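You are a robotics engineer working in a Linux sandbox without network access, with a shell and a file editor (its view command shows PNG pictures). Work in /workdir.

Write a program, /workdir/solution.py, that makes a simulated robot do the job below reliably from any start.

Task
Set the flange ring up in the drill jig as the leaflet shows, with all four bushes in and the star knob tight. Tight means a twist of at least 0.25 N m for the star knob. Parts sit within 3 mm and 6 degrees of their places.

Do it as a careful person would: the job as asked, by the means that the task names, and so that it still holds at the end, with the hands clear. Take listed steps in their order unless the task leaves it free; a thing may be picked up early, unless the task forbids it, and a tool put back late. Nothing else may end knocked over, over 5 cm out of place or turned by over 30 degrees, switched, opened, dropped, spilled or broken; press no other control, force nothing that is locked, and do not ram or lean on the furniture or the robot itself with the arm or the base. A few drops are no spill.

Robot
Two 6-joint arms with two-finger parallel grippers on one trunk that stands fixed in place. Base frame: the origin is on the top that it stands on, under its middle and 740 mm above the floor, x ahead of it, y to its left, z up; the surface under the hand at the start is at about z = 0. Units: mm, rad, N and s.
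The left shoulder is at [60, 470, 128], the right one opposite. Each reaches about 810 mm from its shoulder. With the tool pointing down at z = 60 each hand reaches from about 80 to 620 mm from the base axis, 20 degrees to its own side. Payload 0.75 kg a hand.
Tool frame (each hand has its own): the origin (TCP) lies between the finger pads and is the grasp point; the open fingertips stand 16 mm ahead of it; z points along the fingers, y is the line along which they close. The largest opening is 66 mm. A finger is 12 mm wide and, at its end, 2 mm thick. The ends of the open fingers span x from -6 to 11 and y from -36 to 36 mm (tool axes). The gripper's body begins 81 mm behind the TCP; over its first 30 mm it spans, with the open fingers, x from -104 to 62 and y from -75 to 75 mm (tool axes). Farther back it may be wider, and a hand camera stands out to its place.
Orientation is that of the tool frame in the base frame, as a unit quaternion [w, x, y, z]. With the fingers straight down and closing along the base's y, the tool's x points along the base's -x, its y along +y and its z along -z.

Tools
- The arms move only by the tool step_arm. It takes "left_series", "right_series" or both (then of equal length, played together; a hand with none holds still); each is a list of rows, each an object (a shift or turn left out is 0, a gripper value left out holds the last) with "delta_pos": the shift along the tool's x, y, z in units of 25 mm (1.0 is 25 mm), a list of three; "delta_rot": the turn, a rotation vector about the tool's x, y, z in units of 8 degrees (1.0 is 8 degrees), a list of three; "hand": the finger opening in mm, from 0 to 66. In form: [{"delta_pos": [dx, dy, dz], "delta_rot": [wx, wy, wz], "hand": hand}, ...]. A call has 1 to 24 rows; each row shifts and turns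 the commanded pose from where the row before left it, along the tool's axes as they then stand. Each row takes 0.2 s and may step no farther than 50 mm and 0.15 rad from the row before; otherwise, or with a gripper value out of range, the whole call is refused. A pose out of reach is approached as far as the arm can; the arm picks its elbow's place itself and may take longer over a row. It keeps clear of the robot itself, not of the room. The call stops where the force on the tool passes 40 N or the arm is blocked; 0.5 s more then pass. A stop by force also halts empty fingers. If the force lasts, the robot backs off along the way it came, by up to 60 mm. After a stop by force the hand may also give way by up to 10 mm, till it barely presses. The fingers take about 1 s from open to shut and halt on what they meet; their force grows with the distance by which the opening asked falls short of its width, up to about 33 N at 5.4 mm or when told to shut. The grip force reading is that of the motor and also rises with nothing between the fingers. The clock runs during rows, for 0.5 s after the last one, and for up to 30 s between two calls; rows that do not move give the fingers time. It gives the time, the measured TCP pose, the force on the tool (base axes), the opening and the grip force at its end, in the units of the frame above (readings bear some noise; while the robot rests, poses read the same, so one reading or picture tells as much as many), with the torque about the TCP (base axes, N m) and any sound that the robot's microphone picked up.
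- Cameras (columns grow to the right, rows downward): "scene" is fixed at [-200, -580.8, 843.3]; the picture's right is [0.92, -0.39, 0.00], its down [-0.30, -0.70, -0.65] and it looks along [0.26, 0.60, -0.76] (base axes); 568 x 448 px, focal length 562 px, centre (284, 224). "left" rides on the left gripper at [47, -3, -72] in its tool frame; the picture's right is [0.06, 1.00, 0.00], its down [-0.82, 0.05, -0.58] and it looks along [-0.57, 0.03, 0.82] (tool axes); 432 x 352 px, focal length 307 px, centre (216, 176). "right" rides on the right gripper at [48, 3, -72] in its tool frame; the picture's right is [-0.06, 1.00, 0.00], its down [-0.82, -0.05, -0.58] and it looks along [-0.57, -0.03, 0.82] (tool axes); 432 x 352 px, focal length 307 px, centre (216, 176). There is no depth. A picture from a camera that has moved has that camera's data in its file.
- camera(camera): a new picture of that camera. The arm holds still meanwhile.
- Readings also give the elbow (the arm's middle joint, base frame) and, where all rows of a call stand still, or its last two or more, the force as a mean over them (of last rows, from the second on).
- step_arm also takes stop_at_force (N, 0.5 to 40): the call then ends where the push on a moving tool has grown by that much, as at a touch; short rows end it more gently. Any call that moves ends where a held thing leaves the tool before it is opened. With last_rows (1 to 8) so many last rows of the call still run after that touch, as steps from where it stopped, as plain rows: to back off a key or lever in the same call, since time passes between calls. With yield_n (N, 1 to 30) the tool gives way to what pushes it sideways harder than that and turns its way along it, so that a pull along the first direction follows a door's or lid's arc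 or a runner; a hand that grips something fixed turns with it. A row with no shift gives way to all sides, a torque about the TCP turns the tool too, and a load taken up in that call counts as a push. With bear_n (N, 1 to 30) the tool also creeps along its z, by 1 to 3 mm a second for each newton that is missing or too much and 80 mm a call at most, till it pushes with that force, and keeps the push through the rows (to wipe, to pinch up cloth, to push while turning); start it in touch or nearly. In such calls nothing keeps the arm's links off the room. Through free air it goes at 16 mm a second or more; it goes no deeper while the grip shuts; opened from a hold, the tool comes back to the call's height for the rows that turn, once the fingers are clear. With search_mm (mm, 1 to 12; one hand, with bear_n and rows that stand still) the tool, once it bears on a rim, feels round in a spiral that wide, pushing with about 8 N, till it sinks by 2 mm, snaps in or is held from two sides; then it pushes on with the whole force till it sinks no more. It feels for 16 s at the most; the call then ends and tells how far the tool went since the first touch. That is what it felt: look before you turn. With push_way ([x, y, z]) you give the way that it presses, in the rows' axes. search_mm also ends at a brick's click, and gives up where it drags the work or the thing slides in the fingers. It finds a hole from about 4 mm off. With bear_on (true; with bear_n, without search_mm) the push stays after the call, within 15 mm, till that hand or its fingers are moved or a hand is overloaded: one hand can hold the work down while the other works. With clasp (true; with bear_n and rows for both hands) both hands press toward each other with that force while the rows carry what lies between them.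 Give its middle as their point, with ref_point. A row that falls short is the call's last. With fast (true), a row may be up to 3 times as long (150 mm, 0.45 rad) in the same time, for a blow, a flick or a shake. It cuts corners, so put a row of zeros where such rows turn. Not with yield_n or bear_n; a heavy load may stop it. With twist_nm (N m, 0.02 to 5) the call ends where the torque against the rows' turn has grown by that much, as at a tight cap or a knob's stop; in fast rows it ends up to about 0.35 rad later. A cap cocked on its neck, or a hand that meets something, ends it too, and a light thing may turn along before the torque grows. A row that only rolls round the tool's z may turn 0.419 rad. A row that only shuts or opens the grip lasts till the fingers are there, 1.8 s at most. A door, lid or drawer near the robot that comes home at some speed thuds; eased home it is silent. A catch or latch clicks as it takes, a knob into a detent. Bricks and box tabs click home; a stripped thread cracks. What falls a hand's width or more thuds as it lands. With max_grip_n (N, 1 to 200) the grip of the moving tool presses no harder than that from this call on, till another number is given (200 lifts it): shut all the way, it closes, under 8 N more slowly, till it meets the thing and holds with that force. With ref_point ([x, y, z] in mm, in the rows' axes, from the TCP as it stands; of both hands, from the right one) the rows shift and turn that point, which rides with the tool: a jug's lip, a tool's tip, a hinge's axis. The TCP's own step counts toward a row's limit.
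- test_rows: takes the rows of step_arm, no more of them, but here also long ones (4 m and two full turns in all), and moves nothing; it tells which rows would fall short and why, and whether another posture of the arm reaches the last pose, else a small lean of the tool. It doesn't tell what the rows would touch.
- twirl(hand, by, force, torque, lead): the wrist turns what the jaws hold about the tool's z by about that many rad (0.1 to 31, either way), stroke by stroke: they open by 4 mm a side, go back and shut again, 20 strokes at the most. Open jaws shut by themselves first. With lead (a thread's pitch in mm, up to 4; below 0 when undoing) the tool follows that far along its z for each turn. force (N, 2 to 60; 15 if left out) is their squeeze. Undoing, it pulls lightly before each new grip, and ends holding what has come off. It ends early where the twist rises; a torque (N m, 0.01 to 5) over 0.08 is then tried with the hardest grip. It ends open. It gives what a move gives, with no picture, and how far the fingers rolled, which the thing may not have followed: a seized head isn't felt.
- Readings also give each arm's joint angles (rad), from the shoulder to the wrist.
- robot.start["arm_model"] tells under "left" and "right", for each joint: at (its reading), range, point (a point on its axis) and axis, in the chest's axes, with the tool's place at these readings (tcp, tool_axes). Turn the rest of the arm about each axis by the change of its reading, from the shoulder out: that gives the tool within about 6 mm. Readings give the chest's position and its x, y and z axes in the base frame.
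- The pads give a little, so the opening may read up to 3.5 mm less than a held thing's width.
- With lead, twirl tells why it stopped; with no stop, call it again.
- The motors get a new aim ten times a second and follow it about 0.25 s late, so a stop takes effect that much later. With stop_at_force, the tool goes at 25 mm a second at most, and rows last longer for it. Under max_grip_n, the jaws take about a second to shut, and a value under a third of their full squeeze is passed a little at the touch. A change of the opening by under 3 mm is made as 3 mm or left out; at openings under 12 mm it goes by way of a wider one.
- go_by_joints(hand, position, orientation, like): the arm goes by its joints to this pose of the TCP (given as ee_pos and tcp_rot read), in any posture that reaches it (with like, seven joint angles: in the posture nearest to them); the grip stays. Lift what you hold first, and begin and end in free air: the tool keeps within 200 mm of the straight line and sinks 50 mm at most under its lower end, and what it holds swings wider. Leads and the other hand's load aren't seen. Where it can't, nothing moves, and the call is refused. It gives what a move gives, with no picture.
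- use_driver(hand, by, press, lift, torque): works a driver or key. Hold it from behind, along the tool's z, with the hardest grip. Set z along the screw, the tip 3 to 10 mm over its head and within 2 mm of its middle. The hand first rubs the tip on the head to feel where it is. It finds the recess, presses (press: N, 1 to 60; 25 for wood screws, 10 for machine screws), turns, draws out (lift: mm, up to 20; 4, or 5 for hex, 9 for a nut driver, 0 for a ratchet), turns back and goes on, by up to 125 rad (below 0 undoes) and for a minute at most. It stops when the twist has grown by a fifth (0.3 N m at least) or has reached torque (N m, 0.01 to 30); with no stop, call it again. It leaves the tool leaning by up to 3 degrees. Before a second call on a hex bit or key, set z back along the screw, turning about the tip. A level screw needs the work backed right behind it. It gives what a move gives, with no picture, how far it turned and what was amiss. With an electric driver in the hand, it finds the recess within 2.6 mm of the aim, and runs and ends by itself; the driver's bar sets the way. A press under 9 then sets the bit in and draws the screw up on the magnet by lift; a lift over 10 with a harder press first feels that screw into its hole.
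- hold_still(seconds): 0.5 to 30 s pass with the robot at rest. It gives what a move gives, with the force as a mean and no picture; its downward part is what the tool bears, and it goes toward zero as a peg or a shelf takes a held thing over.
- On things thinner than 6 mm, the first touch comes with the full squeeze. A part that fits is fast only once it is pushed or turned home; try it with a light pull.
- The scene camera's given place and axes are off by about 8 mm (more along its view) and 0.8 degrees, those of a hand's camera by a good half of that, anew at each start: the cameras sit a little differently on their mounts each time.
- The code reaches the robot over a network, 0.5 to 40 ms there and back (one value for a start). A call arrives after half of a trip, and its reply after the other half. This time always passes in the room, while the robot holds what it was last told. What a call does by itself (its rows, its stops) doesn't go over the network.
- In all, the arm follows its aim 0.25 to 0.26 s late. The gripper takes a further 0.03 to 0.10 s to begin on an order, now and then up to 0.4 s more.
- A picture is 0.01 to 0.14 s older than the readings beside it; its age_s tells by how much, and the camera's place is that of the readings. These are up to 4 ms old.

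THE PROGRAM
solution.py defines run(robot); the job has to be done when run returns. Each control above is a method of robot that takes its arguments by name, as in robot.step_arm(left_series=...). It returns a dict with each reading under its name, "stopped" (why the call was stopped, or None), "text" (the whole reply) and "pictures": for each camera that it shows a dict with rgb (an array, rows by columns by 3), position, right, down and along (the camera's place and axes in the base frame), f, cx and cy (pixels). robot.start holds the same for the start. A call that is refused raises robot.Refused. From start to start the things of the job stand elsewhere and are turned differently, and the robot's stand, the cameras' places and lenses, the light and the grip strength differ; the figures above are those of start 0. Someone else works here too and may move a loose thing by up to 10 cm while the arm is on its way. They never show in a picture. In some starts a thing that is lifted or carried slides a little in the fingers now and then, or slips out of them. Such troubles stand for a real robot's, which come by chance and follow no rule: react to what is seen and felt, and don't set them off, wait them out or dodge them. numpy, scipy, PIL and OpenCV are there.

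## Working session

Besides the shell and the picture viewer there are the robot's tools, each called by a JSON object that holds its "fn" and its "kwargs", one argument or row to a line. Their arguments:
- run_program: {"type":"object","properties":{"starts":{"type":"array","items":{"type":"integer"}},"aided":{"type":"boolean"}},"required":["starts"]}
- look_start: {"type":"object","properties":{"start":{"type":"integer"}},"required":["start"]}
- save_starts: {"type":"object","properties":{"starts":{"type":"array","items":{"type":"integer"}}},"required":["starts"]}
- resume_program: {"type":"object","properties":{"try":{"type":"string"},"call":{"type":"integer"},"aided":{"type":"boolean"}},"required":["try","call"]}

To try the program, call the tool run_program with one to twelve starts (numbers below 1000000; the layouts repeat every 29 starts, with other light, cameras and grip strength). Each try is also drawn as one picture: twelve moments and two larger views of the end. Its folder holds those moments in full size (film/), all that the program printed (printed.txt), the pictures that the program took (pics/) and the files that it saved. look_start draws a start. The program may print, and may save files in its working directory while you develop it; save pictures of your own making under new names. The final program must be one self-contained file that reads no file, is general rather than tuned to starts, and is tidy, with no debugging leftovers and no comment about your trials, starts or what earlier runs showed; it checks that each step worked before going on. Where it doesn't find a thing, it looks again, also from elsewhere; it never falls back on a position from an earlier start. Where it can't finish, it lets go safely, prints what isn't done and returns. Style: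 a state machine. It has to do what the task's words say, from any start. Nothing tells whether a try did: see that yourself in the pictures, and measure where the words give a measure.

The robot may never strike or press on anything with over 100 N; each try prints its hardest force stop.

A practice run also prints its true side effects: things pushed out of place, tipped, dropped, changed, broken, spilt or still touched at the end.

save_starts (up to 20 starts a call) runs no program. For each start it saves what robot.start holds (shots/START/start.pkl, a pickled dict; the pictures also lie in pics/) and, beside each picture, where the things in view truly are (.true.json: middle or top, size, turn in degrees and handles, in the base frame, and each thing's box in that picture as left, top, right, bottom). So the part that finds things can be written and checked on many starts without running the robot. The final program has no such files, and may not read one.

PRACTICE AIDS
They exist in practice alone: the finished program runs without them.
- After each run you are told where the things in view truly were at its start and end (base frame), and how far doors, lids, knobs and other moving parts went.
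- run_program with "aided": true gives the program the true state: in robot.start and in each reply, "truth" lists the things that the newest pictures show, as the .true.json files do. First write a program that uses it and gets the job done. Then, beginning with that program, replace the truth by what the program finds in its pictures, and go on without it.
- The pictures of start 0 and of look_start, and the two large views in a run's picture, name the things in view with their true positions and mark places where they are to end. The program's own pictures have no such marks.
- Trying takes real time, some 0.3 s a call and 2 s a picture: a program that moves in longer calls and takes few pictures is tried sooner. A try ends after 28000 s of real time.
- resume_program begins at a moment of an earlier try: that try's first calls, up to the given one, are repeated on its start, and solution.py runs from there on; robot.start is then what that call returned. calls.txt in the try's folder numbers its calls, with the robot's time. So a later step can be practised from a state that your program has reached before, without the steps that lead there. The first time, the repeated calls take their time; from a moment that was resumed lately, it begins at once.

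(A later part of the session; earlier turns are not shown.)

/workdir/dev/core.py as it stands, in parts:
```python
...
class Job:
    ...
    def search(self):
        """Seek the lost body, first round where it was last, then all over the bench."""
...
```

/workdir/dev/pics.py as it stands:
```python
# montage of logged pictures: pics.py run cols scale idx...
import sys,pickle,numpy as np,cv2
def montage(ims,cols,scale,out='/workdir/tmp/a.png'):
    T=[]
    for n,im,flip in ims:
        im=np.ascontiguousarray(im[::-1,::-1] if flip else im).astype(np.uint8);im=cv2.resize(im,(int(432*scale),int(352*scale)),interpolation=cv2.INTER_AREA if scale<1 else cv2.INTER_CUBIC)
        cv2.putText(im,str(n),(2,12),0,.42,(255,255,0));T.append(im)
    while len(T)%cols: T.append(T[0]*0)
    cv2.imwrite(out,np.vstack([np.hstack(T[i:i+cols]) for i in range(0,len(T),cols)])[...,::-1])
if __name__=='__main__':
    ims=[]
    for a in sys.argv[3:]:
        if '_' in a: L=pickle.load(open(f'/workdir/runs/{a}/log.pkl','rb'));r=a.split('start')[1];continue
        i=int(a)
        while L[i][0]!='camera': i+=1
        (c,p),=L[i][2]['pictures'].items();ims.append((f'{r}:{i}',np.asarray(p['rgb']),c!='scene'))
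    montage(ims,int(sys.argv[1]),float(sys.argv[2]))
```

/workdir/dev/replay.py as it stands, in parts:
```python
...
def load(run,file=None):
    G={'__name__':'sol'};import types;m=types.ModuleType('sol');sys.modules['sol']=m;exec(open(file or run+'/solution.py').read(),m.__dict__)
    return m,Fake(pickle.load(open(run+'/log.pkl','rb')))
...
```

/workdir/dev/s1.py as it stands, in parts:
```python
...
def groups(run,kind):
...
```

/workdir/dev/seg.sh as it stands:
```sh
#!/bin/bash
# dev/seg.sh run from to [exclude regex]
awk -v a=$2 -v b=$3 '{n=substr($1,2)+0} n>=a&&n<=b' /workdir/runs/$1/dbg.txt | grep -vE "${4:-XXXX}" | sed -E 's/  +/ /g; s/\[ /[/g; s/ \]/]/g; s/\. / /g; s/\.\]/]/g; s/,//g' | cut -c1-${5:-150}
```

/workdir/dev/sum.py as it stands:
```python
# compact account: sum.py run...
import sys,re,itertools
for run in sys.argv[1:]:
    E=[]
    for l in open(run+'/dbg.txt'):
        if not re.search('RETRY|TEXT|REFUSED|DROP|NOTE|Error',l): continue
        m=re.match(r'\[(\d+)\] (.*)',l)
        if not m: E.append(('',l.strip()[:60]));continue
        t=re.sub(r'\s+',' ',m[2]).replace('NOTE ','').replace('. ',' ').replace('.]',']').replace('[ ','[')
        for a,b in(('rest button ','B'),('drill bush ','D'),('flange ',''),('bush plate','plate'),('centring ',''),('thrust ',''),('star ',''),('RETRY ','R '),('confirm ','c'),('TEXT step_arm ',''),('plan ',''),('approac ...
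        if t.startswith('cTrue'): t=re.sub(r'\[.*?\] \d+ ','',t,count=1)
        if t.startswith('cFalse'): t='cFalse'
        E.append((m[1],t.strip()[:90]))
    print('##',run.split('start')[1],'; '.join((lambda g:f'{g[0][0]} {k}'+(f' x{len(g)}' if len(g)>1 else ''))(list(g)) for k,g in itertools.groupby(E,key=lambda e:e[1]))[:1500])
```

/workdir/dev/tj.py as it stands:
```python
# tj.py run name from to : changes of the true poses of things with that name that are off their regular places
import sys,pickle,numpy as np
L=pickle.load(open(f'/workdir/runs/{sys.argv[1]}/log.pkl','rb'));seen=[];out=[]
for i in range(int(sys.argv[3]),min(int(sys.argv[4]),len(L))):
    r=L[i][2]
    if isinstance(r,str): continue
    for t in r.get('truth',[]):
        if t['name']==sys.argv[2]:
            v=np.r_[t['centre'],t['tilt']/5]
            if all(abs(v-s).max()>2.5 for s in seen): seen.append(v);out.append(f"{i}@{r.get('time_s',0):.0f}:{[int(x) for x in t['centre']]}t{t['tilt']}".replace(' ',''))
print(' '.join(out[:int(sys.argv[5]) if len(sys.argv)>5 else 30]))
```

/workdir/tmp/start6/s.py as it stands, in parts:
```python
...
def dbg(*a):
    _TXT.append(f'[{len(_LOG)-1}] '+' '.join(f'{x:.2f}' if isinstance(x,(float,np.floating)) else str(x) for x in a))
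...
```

{"fn": "run_program", "kwargs": {
  "starts": [1041,1043,1071,1039,1045,1047,1031,1035,1069,2011],
  "aided": true
}}

```text
start 1041: the program ran to its end; ended at 1281 s after 735 calls; force stops 0; side effects: none; picture: runs/027_start1041/film.png
truly, at the start (base frame, mm): jig base middle [155.0, 47.0, 47.0], turned -90.0 degrees; rest button middle [28.0, 260.0, 17.0], turned -78.0 degrees; rest button middle [38.0, 213.0, 17.0], turned -78.0 degrees; rest button middle [48.0, 166.0, 17.0], turned -78.0 degrees; centring boss middle [147.0, 205.0, 25.0], turned -72.0 degrees; flange ring middle [276.0, 376.0, 8.0], turned -77.0 degrees; bush plate middle [259.0, -196.0, 14.0], turned -95.0 degrees; drill bush middle [66.0, -127.0, 18.0], turned -125.0 degrees; drill bush middle [39.0, -166.0, 18.0], turned -125.0 degrees; drill bush middle [12.0, -206.0, 18.0], turned -125.0 degrees; drill bush middle [-16.0, -245.0, 18.0], turned -125.0 degrees; thrust collar middle [135.0, -186.0, 6.0], turned -80.0 degrees; star knob middle [143.0, -271.0, 14.0], turned -96.0 degrees
truly, at the end (base frame, mm): jig base middle [155.0, 47.0, 47.0], turned -90.0 degrees; rest button middle [134.0, 24.0, 17.0], turned 84.0 degrees; flange ring middle [154.0, 60.0, 36.0], turned -142.0 degrees; bush plate middle [155.0, 45.0, 58.0], turned -90.0 degrees; drill bush middle [127.0, 32.0, 57.0], turned -152.0 degrees; drill bush middle [127.0, 89.0, 57.0], turned 125.0 degrees; drill bush middle [184.0, 88.0, 57.0], turned -82.0 degrees; drill bush middle [183.0, 32.0, 57.0], turned -91.0 degrees; thrust collar middle [155.0, 60.0, 78.0], turned -66.0 degrees; star knob middle [155.0, 60.0, 98.0], turned -24.0 degrees; button stand middle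 [37.0, 214.0, 8.0], turned -78.0 degrees; bush stand middle [25.0, -187.0, 8.0], turned -125.0 degrees; leaflet middle [482.0, 28.0, 133.0], turned -86.0 degrees
The flange ring is set up and the star knob is tight.
calls 736 pics 164 real 1699

start 1043: the program ran to its end; ended at 2069 s after 1128 calls; force stops 0; side effects: none; picture: runs/027_start1043/film.png
truly, at the start (base frame, mm): jig base middle [145.0, -47.0, 47.0], turned 90.0 degrees; rest button middle [283.0, -237.0, 17.0], turned 75.0 degrees; rest button middle [296.0, -191.0, 17.0], turned 75.0 degrees; rest button middle [309.0, -144.0, 17.0], turned 75.0 degrees; centring boss middle [133.0, -204.0, 25.0], turned 98.0 degrees; flange ring middle [11.0, -274.0, 8.0], turned 87.0 degrees; bush plate middle [29.0, 210.0, 14.0], turned 120.0 degrees; drill bush middle [264.0, 134.0, 18.0], turned 99.0 degrees; drill bush middle [257.0, 182.0, 18.0], turned 99.0 degrees; drill bush middle [249.0, 229.0, 18.0], turned 99.0 degrees; drill bush middle [241.0, 277.0, 18.0], turned 99.0 degrees; thrust collar middle [258.0, 41.0, 6.0], turned 59.0 degrees; star knob middle [160.0, 232.0, 14.0], turned 111.0 degrees; button stand middle [296.0, -191.0, 8.0], turned 75.0 degrees; bush stand middle [253.0, 205.0, 8.0], turned 99.0 degrees
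truly, at the end (base frame, mm): jig base middle [145.0, -48.0, 47.0], turned 90.0 degrees; flange ring middle [145.0, -61.0, 36.0], turned 73.0 degrees; bush plate middle [145.0, -45.0, 58.0], turned 90.0 degrees; drill bush middle [117.0, -32.0, 57.0], turned 116.0 degrees; drill bush middle [268.0, 147.0, 25.0], turned -41.0 degrees; drill bush middle [172.0, -89.0, 57.0], turned -73.0 degrees; drill bush middle [173.0, -32.0, 57.0], turned 155.0 degrees; thrust collar middle [145.0, -61.0, 78.0], turned 83.0 degrees; star knob middle [145.0, -61.0, 98.0], turned -113.0 degrees; bush stand middle [252.0, 206.0, 8.0], turned 99.0 degrees; button stand middle [297.0, -190.0, 8.0], turned 75.0 degrees
skipped drill bush 2
The flange ring is set up and the star knob is tight.
calls 1129 pics 257 real 2693

start 1071: the program ran to its end; ended at 1416 s after 787 calls; force stops 0; side effects: none; picture: runs/027_start1071/film.png
truly, at the start (base frame, mm): jig base middle [145.0, -47.0, 47.0], turned 90.0 degrees; rest button middle [201.0, -335.0, 17.0], turned 55.0 degrees; rest button middle [229.0, -296.0, 17.0], turned 55.0 degrees; rest button middle [256.0, -256.0, 17.0], turned 55.0 degrees; centring boss middle [6.0, -132.0, 25.0], turned 81.0 degrees; flange ring middle [17.0, -283.0, 8.0], turned 54.0 degrees; bush plate middle [29.0, 190.0, 14.0], turned 109.0 degrees; drill bush middle [278.0, 100.0, 18.0], turned 73.0 degrees; drill bush middle [292.0, 146.0, 18.0], turned 73.0 degrees; drill bush middle [306.0, 192.0, 18.0], turned 73.0 degrees; drill bush middle [319.0, 238.0, 18.0], turned 73.0 degrees; thrust collar middle [174.0, 111.0, 6.0], turned 61.0 degrees; star knob middle [203.0, 305.0, 14.0], turned 107.0 degrees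; bush stand middle [299.0, 169.0, 8.0], turned 73.0 degrees; button stand middle [229.0, -296.0, 8.0], turned 55.0 degrees
truly, at the end (base frame, mm): jig base middle [145.0, -48.0, 47.0], turned 90.0 degrees; rest button middle [167.0, -97.0, 17.0], turned 114.0 degrees; flange ring middle [146.0, -61.0, 36.0], turned 45.0 degrees; bush plate middle [145.0, -45.0, 58.0], turned 90.0 degrees; drill bush middle [117.0, -33.0, 57.0], turned 89.0 degrees; drill bush middle [117.0, -90.0, 57.0], turned -177.0 degrees; drill bush middle [173.0, -89.0, 57.0], turned -139.0 degrees; drill bush middle [174.0, -33.0, 57.0], turned 99.0 degrees; thrust collar middle [146.0, -61.0, 78.0], turned 44.0 degrees; star knob middle [146.0, -61.0, 98.0], turned -124.0 degrees; button stand middle [229.0, -296.0, 8.0], turned 55.0 degrees; bush stand middle [299.0, 169.0, 8.0], turned 73.0 degrees
The flange ring is set up and the star knob is tight.
calls 788 pics 180 real 1785

start 1039: the program ran to its end; ended at 807 s after 492 calls; force stops 0; side effects: none; picture: runs/027_start1039/film.png
truly, at the start (base frame, mm): jig base middle [145.0, 3.0, 47.0], turned 90.0 degrees; rest button middle [308.0, -213.0, 17.0], turned 106.0 degrees; rest button middle [295.0, -167.0, 17.0], turned 106.0 degrees; rest button middle [282.0, -121.0, 17.0], turned 106.0 degrees; centring boss middle [142.0, -172.0, 25.0], turned 81.0 degrees; flange ring middle [-2.0, -280.0, 8.0], turned 81.0 degrees; bush plate middle [40.0, 189.0, 14.0], turned 134.0 degrees; drill bush middle [257.0, 77.0, 18.0], turned 68.0 degrees; drill bush middle [275.0, 122.0, 18.0], turned 68.0 degrees; drill bush middle [293.0, 166.0, 18.0], turned 68.0 degrees; drill bush middle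 [311.0, 211.0, 18.0], turned 68.0 degrees; thrust collar middle [190.0, 149.0, 6.0], turned 74.0 degrees; star knob middle [69.0, 338.0, 14.0], turned 85.0 degrees; bush stand middle [284.0, 144.0, 8.0], turned 68.0 degrees; button stand middle [295.0, -167.0, 8.0], turned 106.0 degrees
truly, at the end (base frame, mm): jig base middle [142.0, 3.0, 47.0], turned 91.0 degrees; flange ring middle [143.0, -11.0, 36.0], turned 63.0 degrees; bush plate middle [142.0, 5.0, 58.0], turned 91.0 degrees; drill bush middle [114.0, 17.0, 57.0], turned 108.0 degrees; drill bush middle [114.0, -39.0, 57.0], turned 30.0 degrees; drill bush middle [171.0, -39.0, 57.0], turned 46.0 degrees; drill bush middle [170.0, 18.0, 57.0], turned 86.0 degrees; thrust collar middle [142.0, -10.0, 78.0], turned 55.0 degrees; star knob middle [142.0, -10.0, 98.0], turned -115.0 degrees; button stand middle [295.0, -167.0, 8.0], turned 106.0 degrees; bush stand middle [283.0, 145.0, 8.0], turned 68.0 degrees
The flange ring is set up and the star knob is tight.
calls 493 pics 109 real 1229

start 1045: the program ran to its end; ended at 1150 s after 686 calls; force stops 0; side effects: none; picture: runs/027_start1045/film.png
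truly, at the start (base frame, mm): jig base middle [145.0, 53.0, 47.0], turned 90.0 degrees; rest button middle [278.0, -193.0, 17.0], turned 87.0 degrees; rest button middle [281.0, -145.0, 17.0], turned 87.0 degrees; rest button middle [284.0, -97.0, 17.0], turned 87.0 degrees; centring boss middle [144.0, -168.0, 25.0], turned 83.0 degrees; flange ring middle [7.0, -277.0, 8.0], turned 82.0 degrees; bush plate middle [34.0, 289.0, 14.0], turned 84.0 degrees; drill bush middle [291.0, 103.0, 18.0], turned 95.0 degrees; drill bush middle [287.0, 151.0, 18.0], turned 95.0 degrees; drill bush middle [282.0, 199.0, 18.0], turned 95.0 degrees; drill bush middle [278.0, 247.0, 18.0], turned 95.0 degrees; thrust collar middle [141.0, 200.0, 6.0], turned 95.0 degrees; star knob middle [227.0, 396.0, 14.0], turned 123.0 degrees; button stand middle [281.0, -145.0, 8.0], turned 87.0 degrees; bush stand middle [285.0, 175.0, 8.0], turned 95.0 degrees
truly, at the end (base frame, mm): jig base middle [145.0, 54.0, 47.0], turned 90.0 degrees; flange ring middle [146.0, 40.0, 36.0], turned 72.0 degrees; bush plate middle [145.0, 56.0, 58.0], turned 90.0 degrees; drill bush middle [117.0, 68.0, 57.0], turned 153.0 degrees; drill bush middle [117.0, 12.0, 57.0], turned 24.0 degrees; drill bush middle [174.0, 12.0, 57.0], turned 70.0 degrees; drill bush middle [174.0, 69.0, 57.0], turned 20.0 degrees; thrust collar middle [145.0, 40.0, 78.0], turned 85.0 degrees; star knob middle [145.0, 41.0, 98.0], turned -127.0 degrees; bush stand middle [284.0, 173.0, 8.0], turned 95.0 degrees; button stand middle [281.0, -146.0, 8.0], turned 87.0 degrees
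The flange ring is set up and the star knob is tight.
calls 687 pics 156 real 1585

start 1047: the program ran to its end; ended at 1087 s after 643 calls; force stops 0; side effects: none; picture: runs/027_start1047/film.png
truly, at the start (base frame, mm): jig base middle [155.0, 47.0, 47.0], turned -90.0 degrees; rest button middle [-17.0, 225.0, 17.0], turned -65.0 degrees; rest button middle [3.0, 182.0, 17.0], turned -65.0 degrees; rest button middle [24.0, 139.0, 17.0], turned -65.0 degrees; centring boss middle [154.0, 233.0, 25.0], turned -67.0 degrees; flange ring middle [280.0, 228.0, 8.0], turned -91.0 degrees; bush plate middle [263.0, -162.0, 14.0], turned -60.0 degrees; drill bush middle [18.0, -107.0, 18.0], turned -97.0 degrees; drill bush middle [12.0, -154.0, 18.0], turned -97.0 degrees; drill bush middle [7.0, -202.0, 18.0], turned -97.0 degrees; drill bush middle [1.0, -250.0, 18.0], turned -97.0 degrees; thrust collar middle [269.0, -29.0, 6.0], turned -112.0 degrees; star knob middle [138.0, -191.0, 14.0], turned -114.0 degrees; leaflet middle [494.0, 144.0, 133.0], turned -88.0 degrees
truly, at the end (base frame, mm): jig base middle [155.0, 47.0, 47.0], turned -90.0 degrees; rest button middle [134.0, 24.0, 17.0], turned 118.0 degrees; flange ring middle [155.0, 60.0, 36.0], turned -136.0 degrees; bush plate middle [155.0, 45.0, 58.0], turned -90.0 degrees; drill bush middle [127.0, 32.0, 57.0], turned 89.0 degrees; drill bush middle [127.0, 89.0, 57.0], turned 151.0 degrees; drill bush middle [183.0, 89.0, 57.0], turned -116.0 degrees; drill bush middle [183.0, 33.0, 57.0], turned -62.0 degrees; thrust collar middle [155.0, 60.0, 78.0], turned -72.0 degrees; star knob middle [155.0, 60.0, 98.0], turned 31.0 degrees; leaflet middle [494.0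, 144.0, 133.0], turned -88.0 degrees; bush stand middle [9.0, -179.0, 8.0], turned -97.0 degrees; button stand middle [3.0, 184.0, 8.0], turned -64.0 degrees
The flange ring is set up and the star knob is tight.
calls 644 pics 144 real 1507

start 1031: the program ran to its end; ended at 1875 s after 939 calls; force stops 0; side effects: none; picture: runs/027_start1031/film.png
truly, at the start (base frame, mm): jig base middle [155.0, -53.0, 47.0], turned -90.0 degrees; rest button middle [107.0, 173.0, 17.0], turned -76.0 degrees; rest button middle [119.0, 126.0, 17.0], turned -76.0 degrees; rest button middle [131.0, 80.0, 17.0], turned -76.0 degrees; centring boss middle [273.0, 35.0, 25.0], turned -127.0 degrees; flange ring middle [275.0, 251.0, 8.0], turned -55.0 degrees; bush plate middle [246.0, -266.0, 14.0], turned -100.0 degrees; drill bush middle [-5.0, -175.0, 18.0], turned -91.0 degrees; drill bush middle [-6.0, -223.0, 18.0], turned -91.0 degrees; drill bush middle [-7.0, -271.0, 18.0], turned -91.0 degrees; drill bush middle [-7.0, -319.0, 18.0], turned -91.0 degrees; thrust collar middle [84.0, -220.0, 6.0], turned -50.0 degrees; star knob middle [116.0, -303.0, 14.0], turned -62.0 degrees; leaflet middle [445.0, -173.0, 133.0], turned -92.0 degrees
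truly, at the end (base frame, mm): jig base middle [155.0, -52.0, 47.0], turned -90.0 degrees; centring boss middle [154.0, -39.0, 41.0], turned -137.0 degrees; flange ring middle [155.0, -39.0, 36.0], turned -73.0 degrees; bush plate middle [154.0, -54.0, 58.0], turned -89.0 degrees; drill bush middle [126.0, -67.0, 57.0], turned -157.0 degrees; drill bush middle [126.0, -10.0, 57.0], turned -56.0 degrees; drill bush middle [184.0, -138.0, 9.0], turned -106.0 degrees; thrust collar middle [155.0, -38.0, 78.0], turned -87.0 degrees; star knob middle [155.0, -39.0, 98.0], turned 105.0 degrees; leaflet middle [445.0, -173.0, 133.0], turned -92.0 degrees; button stand middle [118.0, 128.0, 8.0], turned -76.0 degrees; bush stand middle [-6.0, -249.0, 8.0], turned -91.0 degrees
skipped drill bush 1
The flange ring is set up and the star knob is tight.
calls 940 pics 213 real 2323

start 1035: the program ran to its end; ended at 1361 s after 775 calls; force stops 0; side effects: none; picture: runs/027_start1035/film.png
truly, at the start (base frame, mm): jig base middle [145.0, 53.0, 47.0], turned 90.0 degrees; rest button middle [274.0, -215.0, 17.0], turned 82.0 degrees; rest button middle [280.0, -167.0, 17.0], turned 82.0 degrees; rest button middle [287.0, -120.0, 17.0], turned 82.0 degrees; centring boss middle [138.0, -119.0, 25.0], turned 100.0 degrees; flange ring middle [134.0, -286.0, 8.0], turned 80.0 degrees; bush plate middle [42.0, 281.0, 14.0], turned 101.0 degrees; drill bush middle [331.0, 165.0, 18.0], turned 92.0 degrees; drill bush middle [330.0, 213.0, 18.0], turned 92.0 degrees; drill bush middle [328.0, 261.0, 18.0], turned 92.0 degrees; drill bush middle [327.0, 309.0, 18.0], turned 92.0 degrees; thrust collar middle [156.0, 192.0, 6.0], turned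 76.0 degrees; star knob middle [168.0, 302.0, 14.0], turned 54.0 degrees; bush stand middle [329.0, 237.0, 8.0], turned 92.0 degrees; button stand middle [280.0, -167.0, 8.0], turned 82.0 degrees
truly, at the end (base frame, mm): jig base middle [145.0, 53.0, 47.0], turned 90.0 degrees; flange ring middle [145.0, 40.0, 36.0], turned 102.0 degrees; bush plate middle [145.0, 56.0, 58.0], turned 90.0 degrees; drill bush middle [117.0, 68.0, 57.0], turned 30.0 degrees; drill bush middle [174.0, 12.0, 57.0], turned -179.0 degrees; drill bush middle [174.0, 68.0, 57.0], turned 144.0 degrees; thrust collar middle [145.0, 41.0, 78.0], turned 60.0 degrees; star knob middle [145.0, 40.0, 98.0], turned -167.0 degrees; bush stand middle [329.0, 239.0, 8.0], turned 91.0 degrees; button stand middle [280.0, -167.0, 8.0], turned 82.0 degrees
The flange ring is set up and the star knob is tight.
calls 776 pics 175 real 1762

start 1069: the program ran to its end; ended at 1187 s after 693 calls; force stops 0; side effects: none; picture: runs/027_start1069/film.png
truly, at the start (base frame, mm): jig base middle [155.0, 47.0, 47.0], turned -90.0 degrees; rest button middle [53.0, 257.0, 17.0], turned -123.0 degrees; rest button middle [26.0, 217.0, 17.0], turned -123.0 degrees; rest button middle [0.0, 176.0, 17.0], turned -123.0 degrees; centring boss middle [304.0, 220.0, 25.0], turned -75.0 degrees; flange ring middle [231.0, 378.0, 8.0], turned -115.0 degrees; bush plate middle [256.0, -146.0, 14.0], turned -67.0 degrees; drill bush middle [37.0, -88.0, 18.0], turned -106.0 degrees; drill bush middle [23.0, -134.0, 18.0], turned -106.0 degrees; drill bush middle [10.0, -180.0, 18.0], turned -106.0 degrees; drill bush middle [-4.0, -226.0, 18.0], turned -106.0 degrees; thrust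 collar middle [115.0, -176.0, 6.0], turned -73.0 degrees; star knob middle [112.0, -281.0, 14.0], turned -122.0 degrees
truly, at the end (base frame, mm): jig base middle [155.0, 47.0, 47.0], turned -90.0 degrees; flange ring middle [154.0, 60.0, 36.0], turned -177.0 degrees; bush plate middle [155.0, 45.0, 58.0], turned -90.0 degrees; drill bush middle [127.0, 33.0, 57.0], turned -126.0 degrees; drill bush middle [127.0, 89.0, 57.0], turned 153.0 degrees; drill bush middle [183.0, 89.0, 57.0], turned -130.0 degrees; drill bush middle [183.0, 32.0, 57.0], turned -91.0 degrees; thrust collar middle [154.0, 60.0, 78.0], turned -68.0 degrees; star knob middle [155.0, 61.0, 98.0], turned 33.0 degrees; button stand middle [26.0, 216.0, 8.0], turned -123.0 degrees; bush stand middle [17.0, -157.0, 8.0], turned -106.0 degrees
The flange ring is set up and the star knob is tight.
calls 694 pics 156 real 1551

start 2011: the program ran to its end; ended at 348 s after 321 calls; force stops 0; side effects: none; picture: runs/027_start2011/film.png
truly, at the start (base frame, mm): jig base middle [155.0, 47.0, 47.0], turned -90.0 degrees; rest button middle [-12.0, 196.0, 17.0], turned -75.0 degrees; rest button middle [0.0, 149.0, 17.0], turned -75.0 degrees; rest button middle [12.0, 103.0, 17.0], turned -75.0 degrees; centring boss middle [151.0, 274.0, 25.0], turned -120.0 degrees; flange ring middle [288.0, 330.0, 8.0], turned -97.0 degrees; bush plate middle [239.0, -220.0, 14.0], turned -93.0 degrees; drill bush middle [54.0, -96.0, 18.0], turned -116.0 degrees; drill bush middle [34.0, -139.0, 18.0], turned -116.0 degrees; drill bush middle [13.0, -182.0, 18.0], turned -116.0 degrees; drill bush middle [-8.0, -225.0, 18.0], turned -116.0 degrees; thrust collar middle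 [131.0, -117.0, 6.0], turned -93.0 degrees; star knob middle [115.0, -306.0, 14.0], turned -115.0 degrees
truly, at the end (base frame, mm): jig base middle [155.0, 47.0, 47.0], turned -90.0 degrees; rest button middle [-12.0, 196.0, 17.0], turned -75.0 degrees; rest button middle [0.0, 150.0, 17.0], turned -75.0 degrees; rest button middle [197.0, 60.0, 17.0], turned -26.0 degrees; centring boss middle [151.0, 274.0, 25.0], turned -120.0 degrees; flange ring middle [288.0, 330.0, 8.0], turned -97.0 degrees; bush plate middle [239.0, -220.0, 14.0], turned -93.0 degrees; drill bush middle [54.0, -96.0, 18.0], turned -116.0 degrees; drill bush middle [34.0, -139.0, 18.0], turned -116.0 degrees; drill bush middle [13.0, -182.0, 18.0], turned -116.0 degrees; drill bush middle [-8.0, -225.0, 18.0], turned -116.0 degrees; thrust collar middle [131.0, -117.0, 6.0], turned -93.0 degrees; star knob middle [115.0, -306.0, 14.0], turned -115.0 degrees; leaflet middle [450.0, -1.0, 133.0], turned -82.0 degrees; button stand middle [0.0, 150.0, 8.0], turned -75.0 degrees; bush stand middle [23.0, -161.0, 8.0], turned -116.0 degrees
skipped rest button 2
skipped rest button 3
Not done: centring boss in its place, flange ring in its place, bush plate in its place, drill bush 1 in its place, drill bush 2 in its place, drill bush 3 in its place, drill bush 4 in its place, thrust collar in its place, star knob in its place, star knob tight
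calls 322 pics 28 real 432
```

```bash
cd /workdir; sed -i 's/^/&/' dev/sum.py; python3 dev/sum.py runs/027_* | sed -E 's/stopped in row [0-9]+ \((left|right) hand\): the held thing left the tool; the commanded pose is now t?h?e? ?/SLIP/g; s/[0-9]+ R [A-Za-z0-9]+ (recover|approach); //g' | cut -c1-900
```

```text
## 1031 166 DROP ring [247 229 129]; 178 R ring search; 193 cTrue ring [284 259 -1] 0; 238 DROP plate [150 -41 124]; 250 R plate search; 269 cTrue plate [152 -43 58] 9; 296 coax 4.60; 298 coaxed 2.68; 320 DROP D1 [77 -279 132]; 332 R D1 search; 355 cTrue D1 [105 -249 8] 72; 366 SLIP; 378 R D1 search; 401 cTrue D1 [178 -142 9] 89; 401 R D1 search; 421 cTrue D1 [178 -141 9] 89; 421 R D1 search; 440 cFalse; 456 cTrue D1 [178 -141 9] 89; 456 R D1 search; 477 cTrue D1 [178 -142 9] 89; 477 R D1 search; 498 cTrue D1 [178 -141 9] 89; 498 R D1 search; 517 cFalse; 534 cTrue D1 [178 -142 9] 90; 534 R D1 search; 554 cTrue D1 [178 -141 9] 89; 554 R D1 search; 573 cTrue D1 [150 -41 67] 39; 575 right lean -40 roll -135 -88 tilt 39 detour anyhow; 579 R D1 search; 598 cTrue D1 [156 -43 76] 40; 608 R D1 choose x4; 636 skipped D1; 680 DROP D3 [125 -13 123]; 698 DROP D4 [-7 -177 44]; 710 R D4 search; 725 cT
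## 1035 52 DROP B1 [105 47 127]; 65 R B1 search; 84 cTrue B1 [119 71 23] 90; 88 left lean -90 roll 65 -35 tilt 90 detour; 217 DROP boss [148 47 136]; 271 DROP plate [147 46 111]; 283 R plate search; 305 cTrue plate [148 46 60] 17; 349 DROP D1 [334 172 132]; 362 R D1 search; 376 cTrue D1 [332 174 16] 1; 446 DROP D3 [316 195 131]; 459 R D3 search; 479 cTrue D3 [219 127 9] 90; 481 left lean 45 roll -86 22 tilt 90 detour anyhow; 512 R D3 search; 536 cTrue D3 [86 282 9] 89
## 1039 110 coax 6.00; 112 coaxed 0.44
## 1041 81 DROP B2 [136 96 41]; 94 R B2 search; 110 cTrue B2 [117 87 25] 90; 112 left lean 80 roll 109 139 tilt 90 detour; 325 DROP D2 [179 70 137]; 339 R D2 search; 357 cTrue D2 [184 67 68] 0; 404 DROP D3 [130 90 83]; 425 DROP D4 [101 -102 131]; 437 R D4 search; 457 cTrue D4 [52 -122 26] 90; 480 coax 5.30; 482 coaxed -2.73; 550 R knob search; 575 cTrue knob [111 -127 8] 49
## 1043 49 DROP B1 [286 -242 43]; 62 R B1 search; 77 cTrue B1 [286 -241 17] 0; 147 DROP B3 [269 -97 129]; 161 R B3 search; 176 cTrue B3 [297 -102 8] 90; 178 right lean 100 roll 125 81 tilt 90 detour; 292 R plate search; 306 cTrue plate [56 262 2] 0; 354 DROP D1 [121 -35 78]; 374 DROP D2 [263 95 133]; 387 R D2 search; 407 cTrue D2 [152 -59 78] 40; 419 R D2 choose x2; 434 R D2 search; 452 cFalse x2; 483 cTrue D2 [151 -67 79] 40; 492 R D2 choose x4; 532 R D2 search; 550 cFalse; 569 cTrue D2 [144 -66 74] 0; 576 R D2 search; 589 cTrue D2 [151 -67 78] 40; 601 R D2 choose x3; 627 R D2 search; 645 cFalse; 660 cTrue D2 [151 -66 78] 40; 671 R D2 choose x2; 681 skipped D2; 730 DROP D4 [176 -33 90]; 742 R D4 search; 755 cTrue D4 [173 -32 60] 1; 779 coax 5.50; 781 coaxed 5.17; 782 R D4 align; 789 coax 5.50; 791 coaxed 5.64; 792 R D4 carry; 804 coax 5.50; 806 coaxed 5.47; 807 R D4 align; 815 coax 10.7
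## 1045 78 DROP B2 [165 3 131]; 90 R B2 search; 104 cTrue B2 [175 12 25] 90; 108 left lean 110 roll 15 -81 tilt 90 detour; 263 DROP plate [24 258 39]; 275 R plate search; 289 cTrue plate [24 259 1] 0; 335 DROP D1 [288 105 133]; 348 R D1 search; 372 cTrue D1 [282 94 26] 90; 378 R D1 plan
## 1047 77 DROP B2 [141 97 132]; 90 R B2 search; 105 cTrue B2 [108 100 24] 90; 107 left lean 90 roll 108 -81 tilt 90 detour; 208 DROP boss [158 232 69]; 221 R boss search; 235 cTrue boss [158 233 1] 0; 422 DROP D4 [134 31 87]; 434 R D4 search; 448 cTrue D4 [128 32 65] 37
## 1069 105 DROP B3 [139 24 133]; 118 R B3 search; 133 cTrue B3 [132 16 27] 0; 150 SLIP; 162 R B3 search; 177 cTrue B3 [132 16 27] 0; 191 SLIP; 203 R B3 search; 218 cTrue B3 [133 15 27] 1; 293 coax 3.20; 295 coaxed 0.73; 315 DROP plate [257 -114 136]; 327 R plate search; 341 cTrue plate [254 -132 1] 0; 384 DROP D1 [19 -224 130]; 396 R D1 search; 411 cTrue D1 [7 -225 29] 0; 520 coax 5.70; 522 coaxed 0.70
## 1071 54 DROP B1 [101 -61 42]; 68 R B1 search; 84 cTrue B1 [104 -63 21] 21; 103 coax 6.10; 105 coaxed 0.21; 156 DROP B3 [166 -26 44]; 170 R B3 search; 186 cFalse; 204 cTrue B3 [163 -27 23] 72; 221 SLIP; 233 R B3 search; 254 cFalse x2; 281 cTrue B3 [235 162 14] 179; 283 left lean 130 roll 48 85 tilt 179 detour; 495 DROP D3 [222 -60 134]; 509 R D3 search; 528 cTrue D3 [269 -47 14] 179; 530 right lean 130 roll 35 99 tilt 179 detour
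## 2011 54 DROP B1 [196 63 132]; 67 R B1 search; 85 cTrue B1 [213 24 24] 89; 115 None left OOR: row 4 (row 4: joint 5 at its end (1 is at the shoulder); short by 6.0 mm an; 119 REFUSED go_by_joints it found no way there; nothing moved; 123 REFUSED go_by_joints it found no way there; nothing moved; 127 REFUSED go_by_joints it found no way there; nothing moved; 131 REFUSED go_by_joints it found no way there; nothing moved; 135 REFUSED go_by_joints it found no way there; nothing moved; 139 REFUSED go_by_joints it found no way there; nothing moved; 143 REFUSED go_by_joints it found no way there; nothing moved; 147 REFUSED go_by_joints it found no way there; nothing moved; 151 REFUSED go_by_joints it found no way there; nothing moved; 155 REFUSED go_by_joints it found no way there; nothing moved; 159 REFUSED go_by_joints it found no way there; nothing moved; 163 REFUSED go_by_joints it found 
```

```bash
cd /workdir; dev/seg.sh 027_start2011 85 126 'jig|boss|ring|plate| M ' 330; python3 - <<'E'
import pickle
L=pickle.load(open('runs/027_start2011/log.pkl','rb'))
for i in (113,114,115,116,118,119):
    n,k,r=L[i];print(i,n,r if isinstance(r,str) else r.get('left_joint angles'), k if n=='go_by_joints' else '')
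print(L[0][2]['arm_model']['left']['range'])
E
```

```text
[85] NOTE confirm True rest button 1 [214 24 22] 89 [213 24 24] 89
[85] == plan | rest button 1 left t 183.70 tries 2
[87] plan left approach lean 40 roll -50 31 tilt 89 
[87] == approach | rest button 1 left t 183.70 tries 2
[89] mv [251 73 67] miss [-0.1 -2.1 0.8] [0 -0.1 0.3] F [0.7 -0.2 2.0] gap 66.10
[90] m rest button 1 True s 0.95 q 0.75 sh 1.00 c 0.42 [-0 -0.9 -1.5] [0.2 0.3 -0]
[91] mv [226 38 40] miss [-0.8 0.3 -0.5] [-0.2 -0 -0.2] F [-2.8 4.6 0.6] gap 28.10
[92] m rest button 1 True s 0.97 q 0.80 sh 1.00 c 0.43 [-0.3 0.1 1] [0 0.4 0]
[92] == pick | rest button 1 left t 196.20 tries 2
[93] mv [216 28 24] miss [-2 0.1 -0.2] [-0 -0.2 -0.2] F [0.9 -0.3 1.3] gap 28.10
[94] mv [216 28 22] miss [-0.4 -0.2 -0.2] [0.1 0.1 0.2] F [-0.1 -0.2 0.9] gap 28.10
[95] fingers 0 14.60 33.00
[96] mv [215 28 61] miss [-0.6 -0 0.8] [-0 -0 0.1] F [-1.0 0.2 -2.2] gap 14.60
[96] == carry | rest button 1 left t 202.80 tries 2
[97] m rest button 1 True s 1.00 q 0.86 sh 0.54 c 0.27 [-0.1 -0.7 0.2] [-0 0.2 -0]
[100] mv [196 62 51] miss [0.8 -1.4 -1] [-0.9 -1 0.3] F [0.8 -2.0 1.4] gap 14.60
[100] == align | rest button 1 left t 213.80 tries 2
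[101] m rest button 1 True s 0.95 q 0.81 sh 0.51 c 0.26 [0 0 0.3] [-0 -0 0]
[102] mv [196 62 43] miss [1.8 -2.8 2.3] [-1.5 -0.9 0.1] F [0.1 -1.4 1.7] gap 14.60
[103] m rest button 1 True s 1.00 q 0.85 sh 0.51 c 0.23 [-0 -0 0.1] [-0 -0 0]
[104] mv [196 62 35] miss [0.1 0.2 -1.1] [-0.3 -0.3 0] F [0.5 -2.3 0.8] gap 14.60
[105] m rest button 1 True s 0.90 q 0.71 sh 0.51 c 0.12 [-0 0 0.1] [0 -0 -0]
[106] mv [197 61 33] miss [0.8 0 -3] [0.2 -0.2 -0.1] F [-2.5 4.3 2.2] gap 14.60
[107] mv [197 61 30] miss [0.6 -0 -0.5] [-0.1 -0.1 0.1] F [-1.0 0.2 2.9] gap 14.60
[107] == insert | rest button 1 left t 218.90 tries 2
[108] mv [197 61 26] miss [-0.6 0.4 -2.9] [-0.1 -0.2 -0] F [0.8 2.4 1.9] gap 14.60
[109] mv [197 61 22] miss [-0.5 0.2 -0.8] [0.3 0.3 -0.1] F [-0.7 0.5 5.1] gap 14.60
[109] == release | rest button 1 left t 221.30 tries 2
[111] fingers 24 24.50 0.00
[112] mv [197 60 65] miss [-0.7 2 1] [-0.3 -0.3 -0.1] F [-1.2 1.0 -2.5] gap 24.50
[112] == verify | rest button 1 left t 225.30 tries 2
[113] m rest button 1 False s 0.77 q 0.62 sh 1.00 c 0.28 [-0.1 0.3 0.2] [0 0.1 -0]
[115] TEXT step_arm None left hand out of reach approached as far as the arm can: row 4 (row 4: joint 5 at its end (1 is at the shoulder); short by 6.0 mm and 0.0 rad)
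[115] RETRY rest button 1 recover
[115] == recover | rest button 1 left t 226.90 tries 3
[115] == plan | rest button 1 left t 226.90 tries 3
[115] plan left choose lean 40 roll 31 31 tilt 0 
[115] == plan | rest button 2 left t 226.90 tries 0
[117] plan left approach lean 0 roll -27 8 tilt 0 
[117] == approach | rest button 2 left t 226.90 tries 0
[118] mv [195 66 134] miss [-0.4 0.9 11.8] [-1.7 -0.8 -0] F [0.1 -0.8 -0.8] gap 24.50
[119] REFUSED go_by_joints it found no way there; nothing moved
[119] RETRY rest button 2 recover
[119] == recover | rest button 2 left t 229.20 tries 1
[119] == plan | rest button 2 left t 229.20 tries 1
[121] plan left approach lean 0 roll -27 8 tilt 0 
[121] == approach | rest button 2 left t 229.20 tries 1
[122] mv [195 67 146] miss [-0.3 -0.2 0.8] [-0.1 0.1 -0.1] F [1.2 -4.5 0.2] gap 24.50
[123] REFUSED go_by_joints it found no way there; nothing moved
[123] RETRY rest button 2 recover
[123] == recover | rest button 2 left t 231.50 tries 2
[123] == plan | rest button 2 left t 231.50 tries 2
[125] plan left approach lean 0 roll -27 8 tilt 0 
[125] == approach | rest button 2 left t 231.50 tries 2
[126] mv [194 67 147] miss [-0 -0 0.3] [-0.1 0 0.1] F [1.4 -4.0 0.5] gap 24.50
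113 camera None 
114 test_rows None 
115 step_arm [1.121, 0.773, 0.0, 0.826, 0.288, 2.187, 0.478] 
116 test_rows None 
118 step_arm [1.121, 0.733, 0.0, 0.824, 0.29, 2.192, 0.482] 
119 go_by_joints REFUSED it found no way there; nothing moved {'hand': 'left', 'position': [204.1137545146555, 62.039295316544475, 170.21925738948784], 'orientation': [np.float64(-0.3074483331817937), np.float64(0.3416600883887893), np.float64(0.8805716110538564), np.float64(0.11548828612425366)], 'like': [1.121, 0.733, 0.0, 0.824, 0.29, 2.192, 0.482]}
[[-3.05433, 3.05433], [-1.81514, 1.22173], [0.0, 0.0], [0.03491, 3.10669], [-3.05433, 3.05433], [-1.8326, 2.19911], [-3.05433, 3.05433]]
```

```bash
cd /workdir; python3 - <<'E'
import re,glob,collections,numpy as np
A=collections.Counter();B=collections.defaultdict(list)
for f in glob.glob('runs/02[67]_*/dbg.txt'):
    st=None
    for l in open(f):
        m=re.search(r'== (\w+) \| (.*?) (left|right|None)',l)
        if m: st,pn=m[1],m[2]
        m=re.search(r' ([mM]) (.*?) (True|False) s (\S+) q (\S+) sh (\S+) c (\S+)',l)
        if m:
            s,q,sh,c=map(float,m.groups()[3:])
            if sh>.5 and s>.6 and c<1.1-s and m[2]==pn: B[re.sub(r' \d','',m[2]),st,m[3]].append(q)
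for k,v in sorted(B.items()): print(k,len(v),np.sort(v)[[0,len(v)//4,len(v)//2,-1]])
E
```

```text
('drill bush', 'align', 'False') 1 [0.47 0.47 0.47 0.47]
('drill bush', 'align', 'True') 18 [0.61 0.64 0.66 0.71]
('drill bush', 'approach', 'False') 1 [0.3 0.3 0.3 0.3]
('drill bush', 'approach', 'True') 36 [0.31 0.42 0.56 0.72]
('drill bush', 'carry', 'True') 19 [0.51 0.6  0.64 0.7 ]
('drill bush', 'verify', 'True') 1 [0.61 0.61 0.61 0.61]
('rest button', 'align', 'True') 22 [0.66 0.74 0.77 0.78]
('rest button', 'approach', 'True') 38 [0.19 0.63 0.7  0.9 ]
('rest button', 'carry', 'True') 4 [0.71 0.89 0.9  0.9 ]
('rest button', 'verify', 'False') 1 [0.62 0.62 0.62 0.62]
('rest button', 'verify', 'True') 6 [0.53 0.56 0.67 0.81]
```

```bash
cd /workdir; python3 dev/tj.py 027_start1043 "drill bush" 370 900 | cut -c1-1500; python3 dev/sum.py runs/027_start1043 | cut -c880-2000; dev/seg.sh 027_start1043 407 434 'jig|boss|ring|plate| M |button' 150; python3 dev/pics.py 3 1 027_start1043 407 411 413
```

```text
370@0:[117,-32,57]t0 370@0:[256,181,57]t0 370@0:[249,230,18]t0 370@0:[241,277,18]t0 372@587:[260,134,131]t10 373@588:[268,147,25]t90 693@1309:[248,229,58]t0 696@1315:[263,45,130]t10 697@1320:[171,-90,97]t1 698@1321:[171,-90,85]t1 700@1322:[174,-88,79]t0 702@1324:[172,-87,70]t1 706@1328:[174,-88,59]t0 724@1356:[240,276,57]t0 727@1361:[171,-33,130]t0 728@1362:[173,-32,115]t0 729@1363:[172,-31,62]t14 767@1428:[172,-33,106]t5 770@1431:[173,-33,86]t2 772@1433:[173,-31,77]t1 774@1434:[174,-33,73]t1 778@1439:[173,-33,61]t1 795@1466:[175,-33,132]t3 796@1469:[173,-33,89]t1 800@1472:[175,-32,70]t1 809@1485:[180,-30,73]t9 811@1486:[178,-32,68]t9 816@1495:[172,-33,66]t67 821@1504:[169,-34,90]t67 824@1508:[182,-27,95]t74
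17; 782 R D4 align; 789 coax 5.50; 791 coaxed 5.64; 792 R D4 carry; 804 coax 5.50; 806 coaxed 5.47; 807 R D4 align; 815 coax 10.70; 817 coaxed 4.81; 818 coax 9.80; 820 coaxed 9.72; 821 R D4 carry; 844 R D4 search; 857 cTrue D4 [184 -31 67] 107; 861 R D4 approach; 861 right lean 110 roll -48 -133 tilt 107 detour; 892 R D4 search; 916 cTrue D4 [123 -270 10] 90; 990 DROP knob [148 -62 124]; 992 R knob recover
[407] m drill bush 1 True s 1.00 q 0.67 sh 1.00 c 1.00 [-0 0 0.1] [-0.1 -0 0]
[407] NOTE confirm True drill bush 2 [150 -57 81] 91 [152 -59 78] 40
[407] == plan | drill bush 2 left t 659.70 tries 2
[409] mv [270 400 200] miss [1.4 0.1 0.4] [-0 -0.2 0.3] F [2.2 -1.8 0.2] gap 66.00
[411] plan right approach lean -30 roll 52 -1 tilt 40 
[411] == approach | drill bush 2 right t 619.10 tries 2
[413] mv [150 -68 148] miss [1.7 0.3 -0.5] [0.2 0.3 -0.2] F [-1.5 -4.2 -1.1] gap 66.00
[414] m drill bush 1 True s 1.00 q 0.72 sh 1.00 c 1.00 [-0 -0 -0] [0 0 -0]
[414] m drill bush 2 False s 0.49 q 0.28 sh 0.65 c 0.38 [-2.1 2.6 -2.7] [0.2 -0.2 0]
[415] mv [145 -64 105] miss [2.5 -0.9 -0.7] [-0.1 0.2 -0.4] F [-0.2 0.9 1.1] gap 29.90
[416] m drill bush 1 True s 0.84 q 0.63 sh 1.00 c 1.00 [-0 -0 -0.1] [-0 0 -0]
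[416] m drill bush 2 False s 0.36 q 0.19 sh 0.62 c 0.41 [1.1 0.2 -0.9] [0.5 -0.6 -0]
[416] == pick | drill bush 2 right t 683.80 tries 2
[417] mv [148 -65 82] miss [-0.4 -0.4 -0.9] [-0.2 -0 0.1] F [-0.3 0.5 1.4] gap 29.90
[418] fingers 0 11.90 24.00
[419] fingers 30 29.70 0.00
[419] RETRY drill bush 2 choose
[419] == plan | drill bush 2 right t 688.70 tries 3
[421] plan right approach lean 30 roll -117 99 tilt 36 
[421] == approach | drill bush 2 right t 688.70 tries 3
[423] mv [128 -49 141] miss [0.4 0.3 1.4] [-0.1 0.3 -0] F [-0.8 -4.0 -0.8] gap 65.80
[424] m drill bush 1 True s 0.85 q 0.77 sh 0.70 c 0.90 [-0 -0 0] [-0 -0 -0]
[424] m drill bush 2 True s 0.65 q 0.31 sh 0.54 c 0.75 [0.5 0.4 -0.2] [-0.3 0 -0]
[425] mv [140 -60 100] miss [0.6 0.5 -0.9] [0.1 -0.1 0] F [-0.1 1.1 1.4] gap 29.70
[426] m drill bush 1 True s 1.00 q 0.73 sh 0.17 c 0.70 [0 -0 -0] [0 0 -0]
[426] m drill bush 2 True s 0.73 q 0.36 sh 0.71 c 0.40 [0.5 0 -0.8] [0.9 -1 0]
[426] == pick | drill bush 2 right t 702.00 tries 3
[427] mv [142 -62 79] miss [-0.7 -0.6 -1.6] [-0 0.1 0.1] F [-0.4 0.8 0.3] gap 29.70
[428] fingers 0 11.70 23.60
[429] fingers 30 29.70 0.00
[429] RETRY drill bush 2 choose
[429] == plan | drill bush 2 right t 706.60 tries 4
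[431] plan right approach lean -40 roll 58 -21 tilt 37 
[431] == approach | drill bush 2 right t 706.60 tries 4
[433] mv [159 -77 138] miss [-0.3 -0.9 0] [0.1 0.2 0.2] F [1.5 3.9 0.1] gap 65.80
[434] m drill bush 1 True s 1.00 q 0.64 sh 1.00 c 1.00 [-0 -0 -0] [-0 -0 0]
[434] m drill bush 2 False s 0.35 q 0.20 sh 0.43 c 0.50 [-0.1 0.4 -2.3] [0.6 0 0]
[434] RETRY drill bush 2 search
[434] == search | drill bush 2 right t 718.50 tries 5
```

```bash
cd /workdir; cat dev/s1.py dev/s1all.sh dev/s2.py dev/u3.py; ls runs/*/snap.pkl | wc -l
```

```text
# offline test of settle on recorded confirm views: s1.py run...
import sys,pickle,glob,time,types;sys.path.insert(0,'/workdir/dev')
from core import *
np.set_printoptions(precision=0,suppress=True,linewidth=200)
def groups(run,kind):
    L=pickle.load(open(run+'/log.pkl','rb'));S=[s for s in pickle.load(open(run+'/snap.pkl','rb')) if s['kind']==kind]
    job=Job(types.SimpleNamespace(start=L[0][2]))
    for g,ss in itertools.groupby(sorted(S,key=lambda s:s['group'][0]),key=lambda s:s['group'][0]):
        ss=list(ss);views=[];T=[]
        for b in job.belief.bodies:
            b.parent=None;b.local=ss[0]['bodies'].get(b.name)
            if b.name==ss[0]['name']: body=b;b.local=None
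        for s in ss:
            r=L[s['i']][2];(side,p),=r['pictures'].items();rig=job.arms[side=='right'].rig;rig.bench_tint=s['tint']
            v=View(p,rig,66);v.camera=s['camera'];v.usable=np.unpackbits(s['usable']).reshape(v.usable.shape);v.i=s['i'];v.tint;views.append(v)
            v.truth=[t for t in r['truth'] if t['name']==body.name.rstrip('1234 ') and not any(o.name[:9]==body.name[:9] and np.linalg.norm(o.pose[:3,3]-t['centre'])<13 for o in job.belief.others(body))];T+=v.truth
        yield job,body,views,ss[0]['group'][1:],T
def show(p,shape): 
    return f"{transform(p,(0,0,(shape.height-shape.depth(0))/2))} t{tilt_of(p)/DEG:.0f} h{np.arctan2(p[1,2],p[0,2])/DEG:.0f}".replace('. ',' ').replace('.]',']').replace('  ',' ')
if __name__=='__main__':
  F=[];f=Belief.fit_to_views
  def g(*a): r=f(*a);F.append(r);return r
  Belief.fit_to_views=g
  for run in sys.argv[1:]:
    for job,body,views,(pose,),T in groups(run,'confirm'):
        F.clear();t0=time.time();ok=job.belief.settle(views,body,pose)
        t=min(T,key=lambda t:np.linalg.norm(t['centre']-pose[:3,3]),default=None)
        near=t and np.linalg.norm(t['centre'][:2]-pose[:2,3])<25
        B=sorted(F[:-1],key=lambda f:-f[0]);alt=next((b for b in B if b[1][:3,2]@B[0][1][:3,2]<.8),B[-1])
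        print(run.split('start')[1],views[0].i,body.name[-8:],len(views),ok,'T',near and f"{np.array(t['centre'],int)} t{t['tilt']}",f'| {B[0][0]:.2f}',show(B[0][1],body.shape),f'| alt {alt[0]:.2f} t{tilt_of(alt[1])/DEG:.0f} | loose {F[-1][0]:.2f} t{tilt_of(F[-1][1])/DEG:.0f} {time.time()-t0:.0f}s')
cd /workdir; export OMP_NUM_THREADS=1
(timeout 560 python3 dev/s1.py runs/018_start{2009,2013,2015,2023,13} > tmp/s1a.txt 2>&1 &  timeout 560 python3 dev/s1.py runs/018_start{2019,2011,2,6} runs/017_start{0,1015,1051,1057} > tmp/s1b.txt 2>&1; wait)
cat tmp/s1[ab].txt | grep -E "T \[" | sed -E 's/ +/ /g; s/\[[^]]*\] //g; s/ h-?[0-9]+//; s/ [0-9]+s$//; s/ \|//g; s/(l bush|button) //; s/ (True|False) T//; s/alt /a/; s/loose /l/; s/0\././g' | paste - - -
echo FALSE $(cat tmp/s1[ab].txt | grep -vE "T \[" | sed -E 's/.*T (False|None) \| ([0-9.]+) (\[[^]]*\]).*/\2\3/; s/ +/,/g' | sort -r | head -14)
# crops of confirm views with the settled outline: s2.py run idx ... 
from s1 import *
import os
def crop(v,shape,pose,half=55,size=150):
    P=inverse(v.camera)@pose;c=v.project(transform(P,(0,0,2)));half=half*max(1,shape.radius/12);k=size/half/2
    im=cv2.warpAffine(np.clip(v.rgb*1.3,0,255).astype(np.uint8),np.array([[k,0,size/2-k*c[0]],[0,k,size/2-k*c[1]]]),(size,size),flags=cv2.INTER_CUBIC)
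    eye=inverse(P)[:3,3];e=shape.edges_from(eye);e=e[~shape.hides(e[:,:3],eye,-.4)]
    for p in (v.project(transform(P,e[:,:3]))-c)*k+size/2: cv2.circle(im,tuple(int(round(x)) for x in p),0,(255,255,0),-1)
    cv2.putText(im,str(v.i),(2,10),0,.35,(255,0,255));return im
T=[];G={}
for a in sys.argv[1:]:
    if '_' in a: run='runs/'+a;continue
    for job,body,views,(pose,),_ in groups(run,'confirm'):
        if views[0].i==int(a):
            p=body.pose if job.belief.settle(views,body,pose) else pose
            T+=[crop(v,body.shape,p) for v in views];break
n=int(os.environ.get('N',9))
while len(T)%n: T.append(T[0]*0)
cv2.imwrite('tmp/a.png',np.vstack([np.hstack(T[i:i+n]) for i in range(0,len(T),n)])[...,::-1])
from u import *
R=sorted(sum((pickle.load(open(f'tmp/u2_{i}.pkl','rb')) for i in(0,1)),[]),key=lambda r:r[0]);print(len(R),np.mean([r[-1] for r in R]))
for k in 'rd':
    print(k,' '.join(f"{r[0]}:{100*max([f['merit'] for f in r[5] if f['true']],default=0):.0f}/{100*max([f['merit'] for f in r[5] if not f['true']],default=0):.0f}" for r in R if r[3][0]==k and r[4]))
31
```

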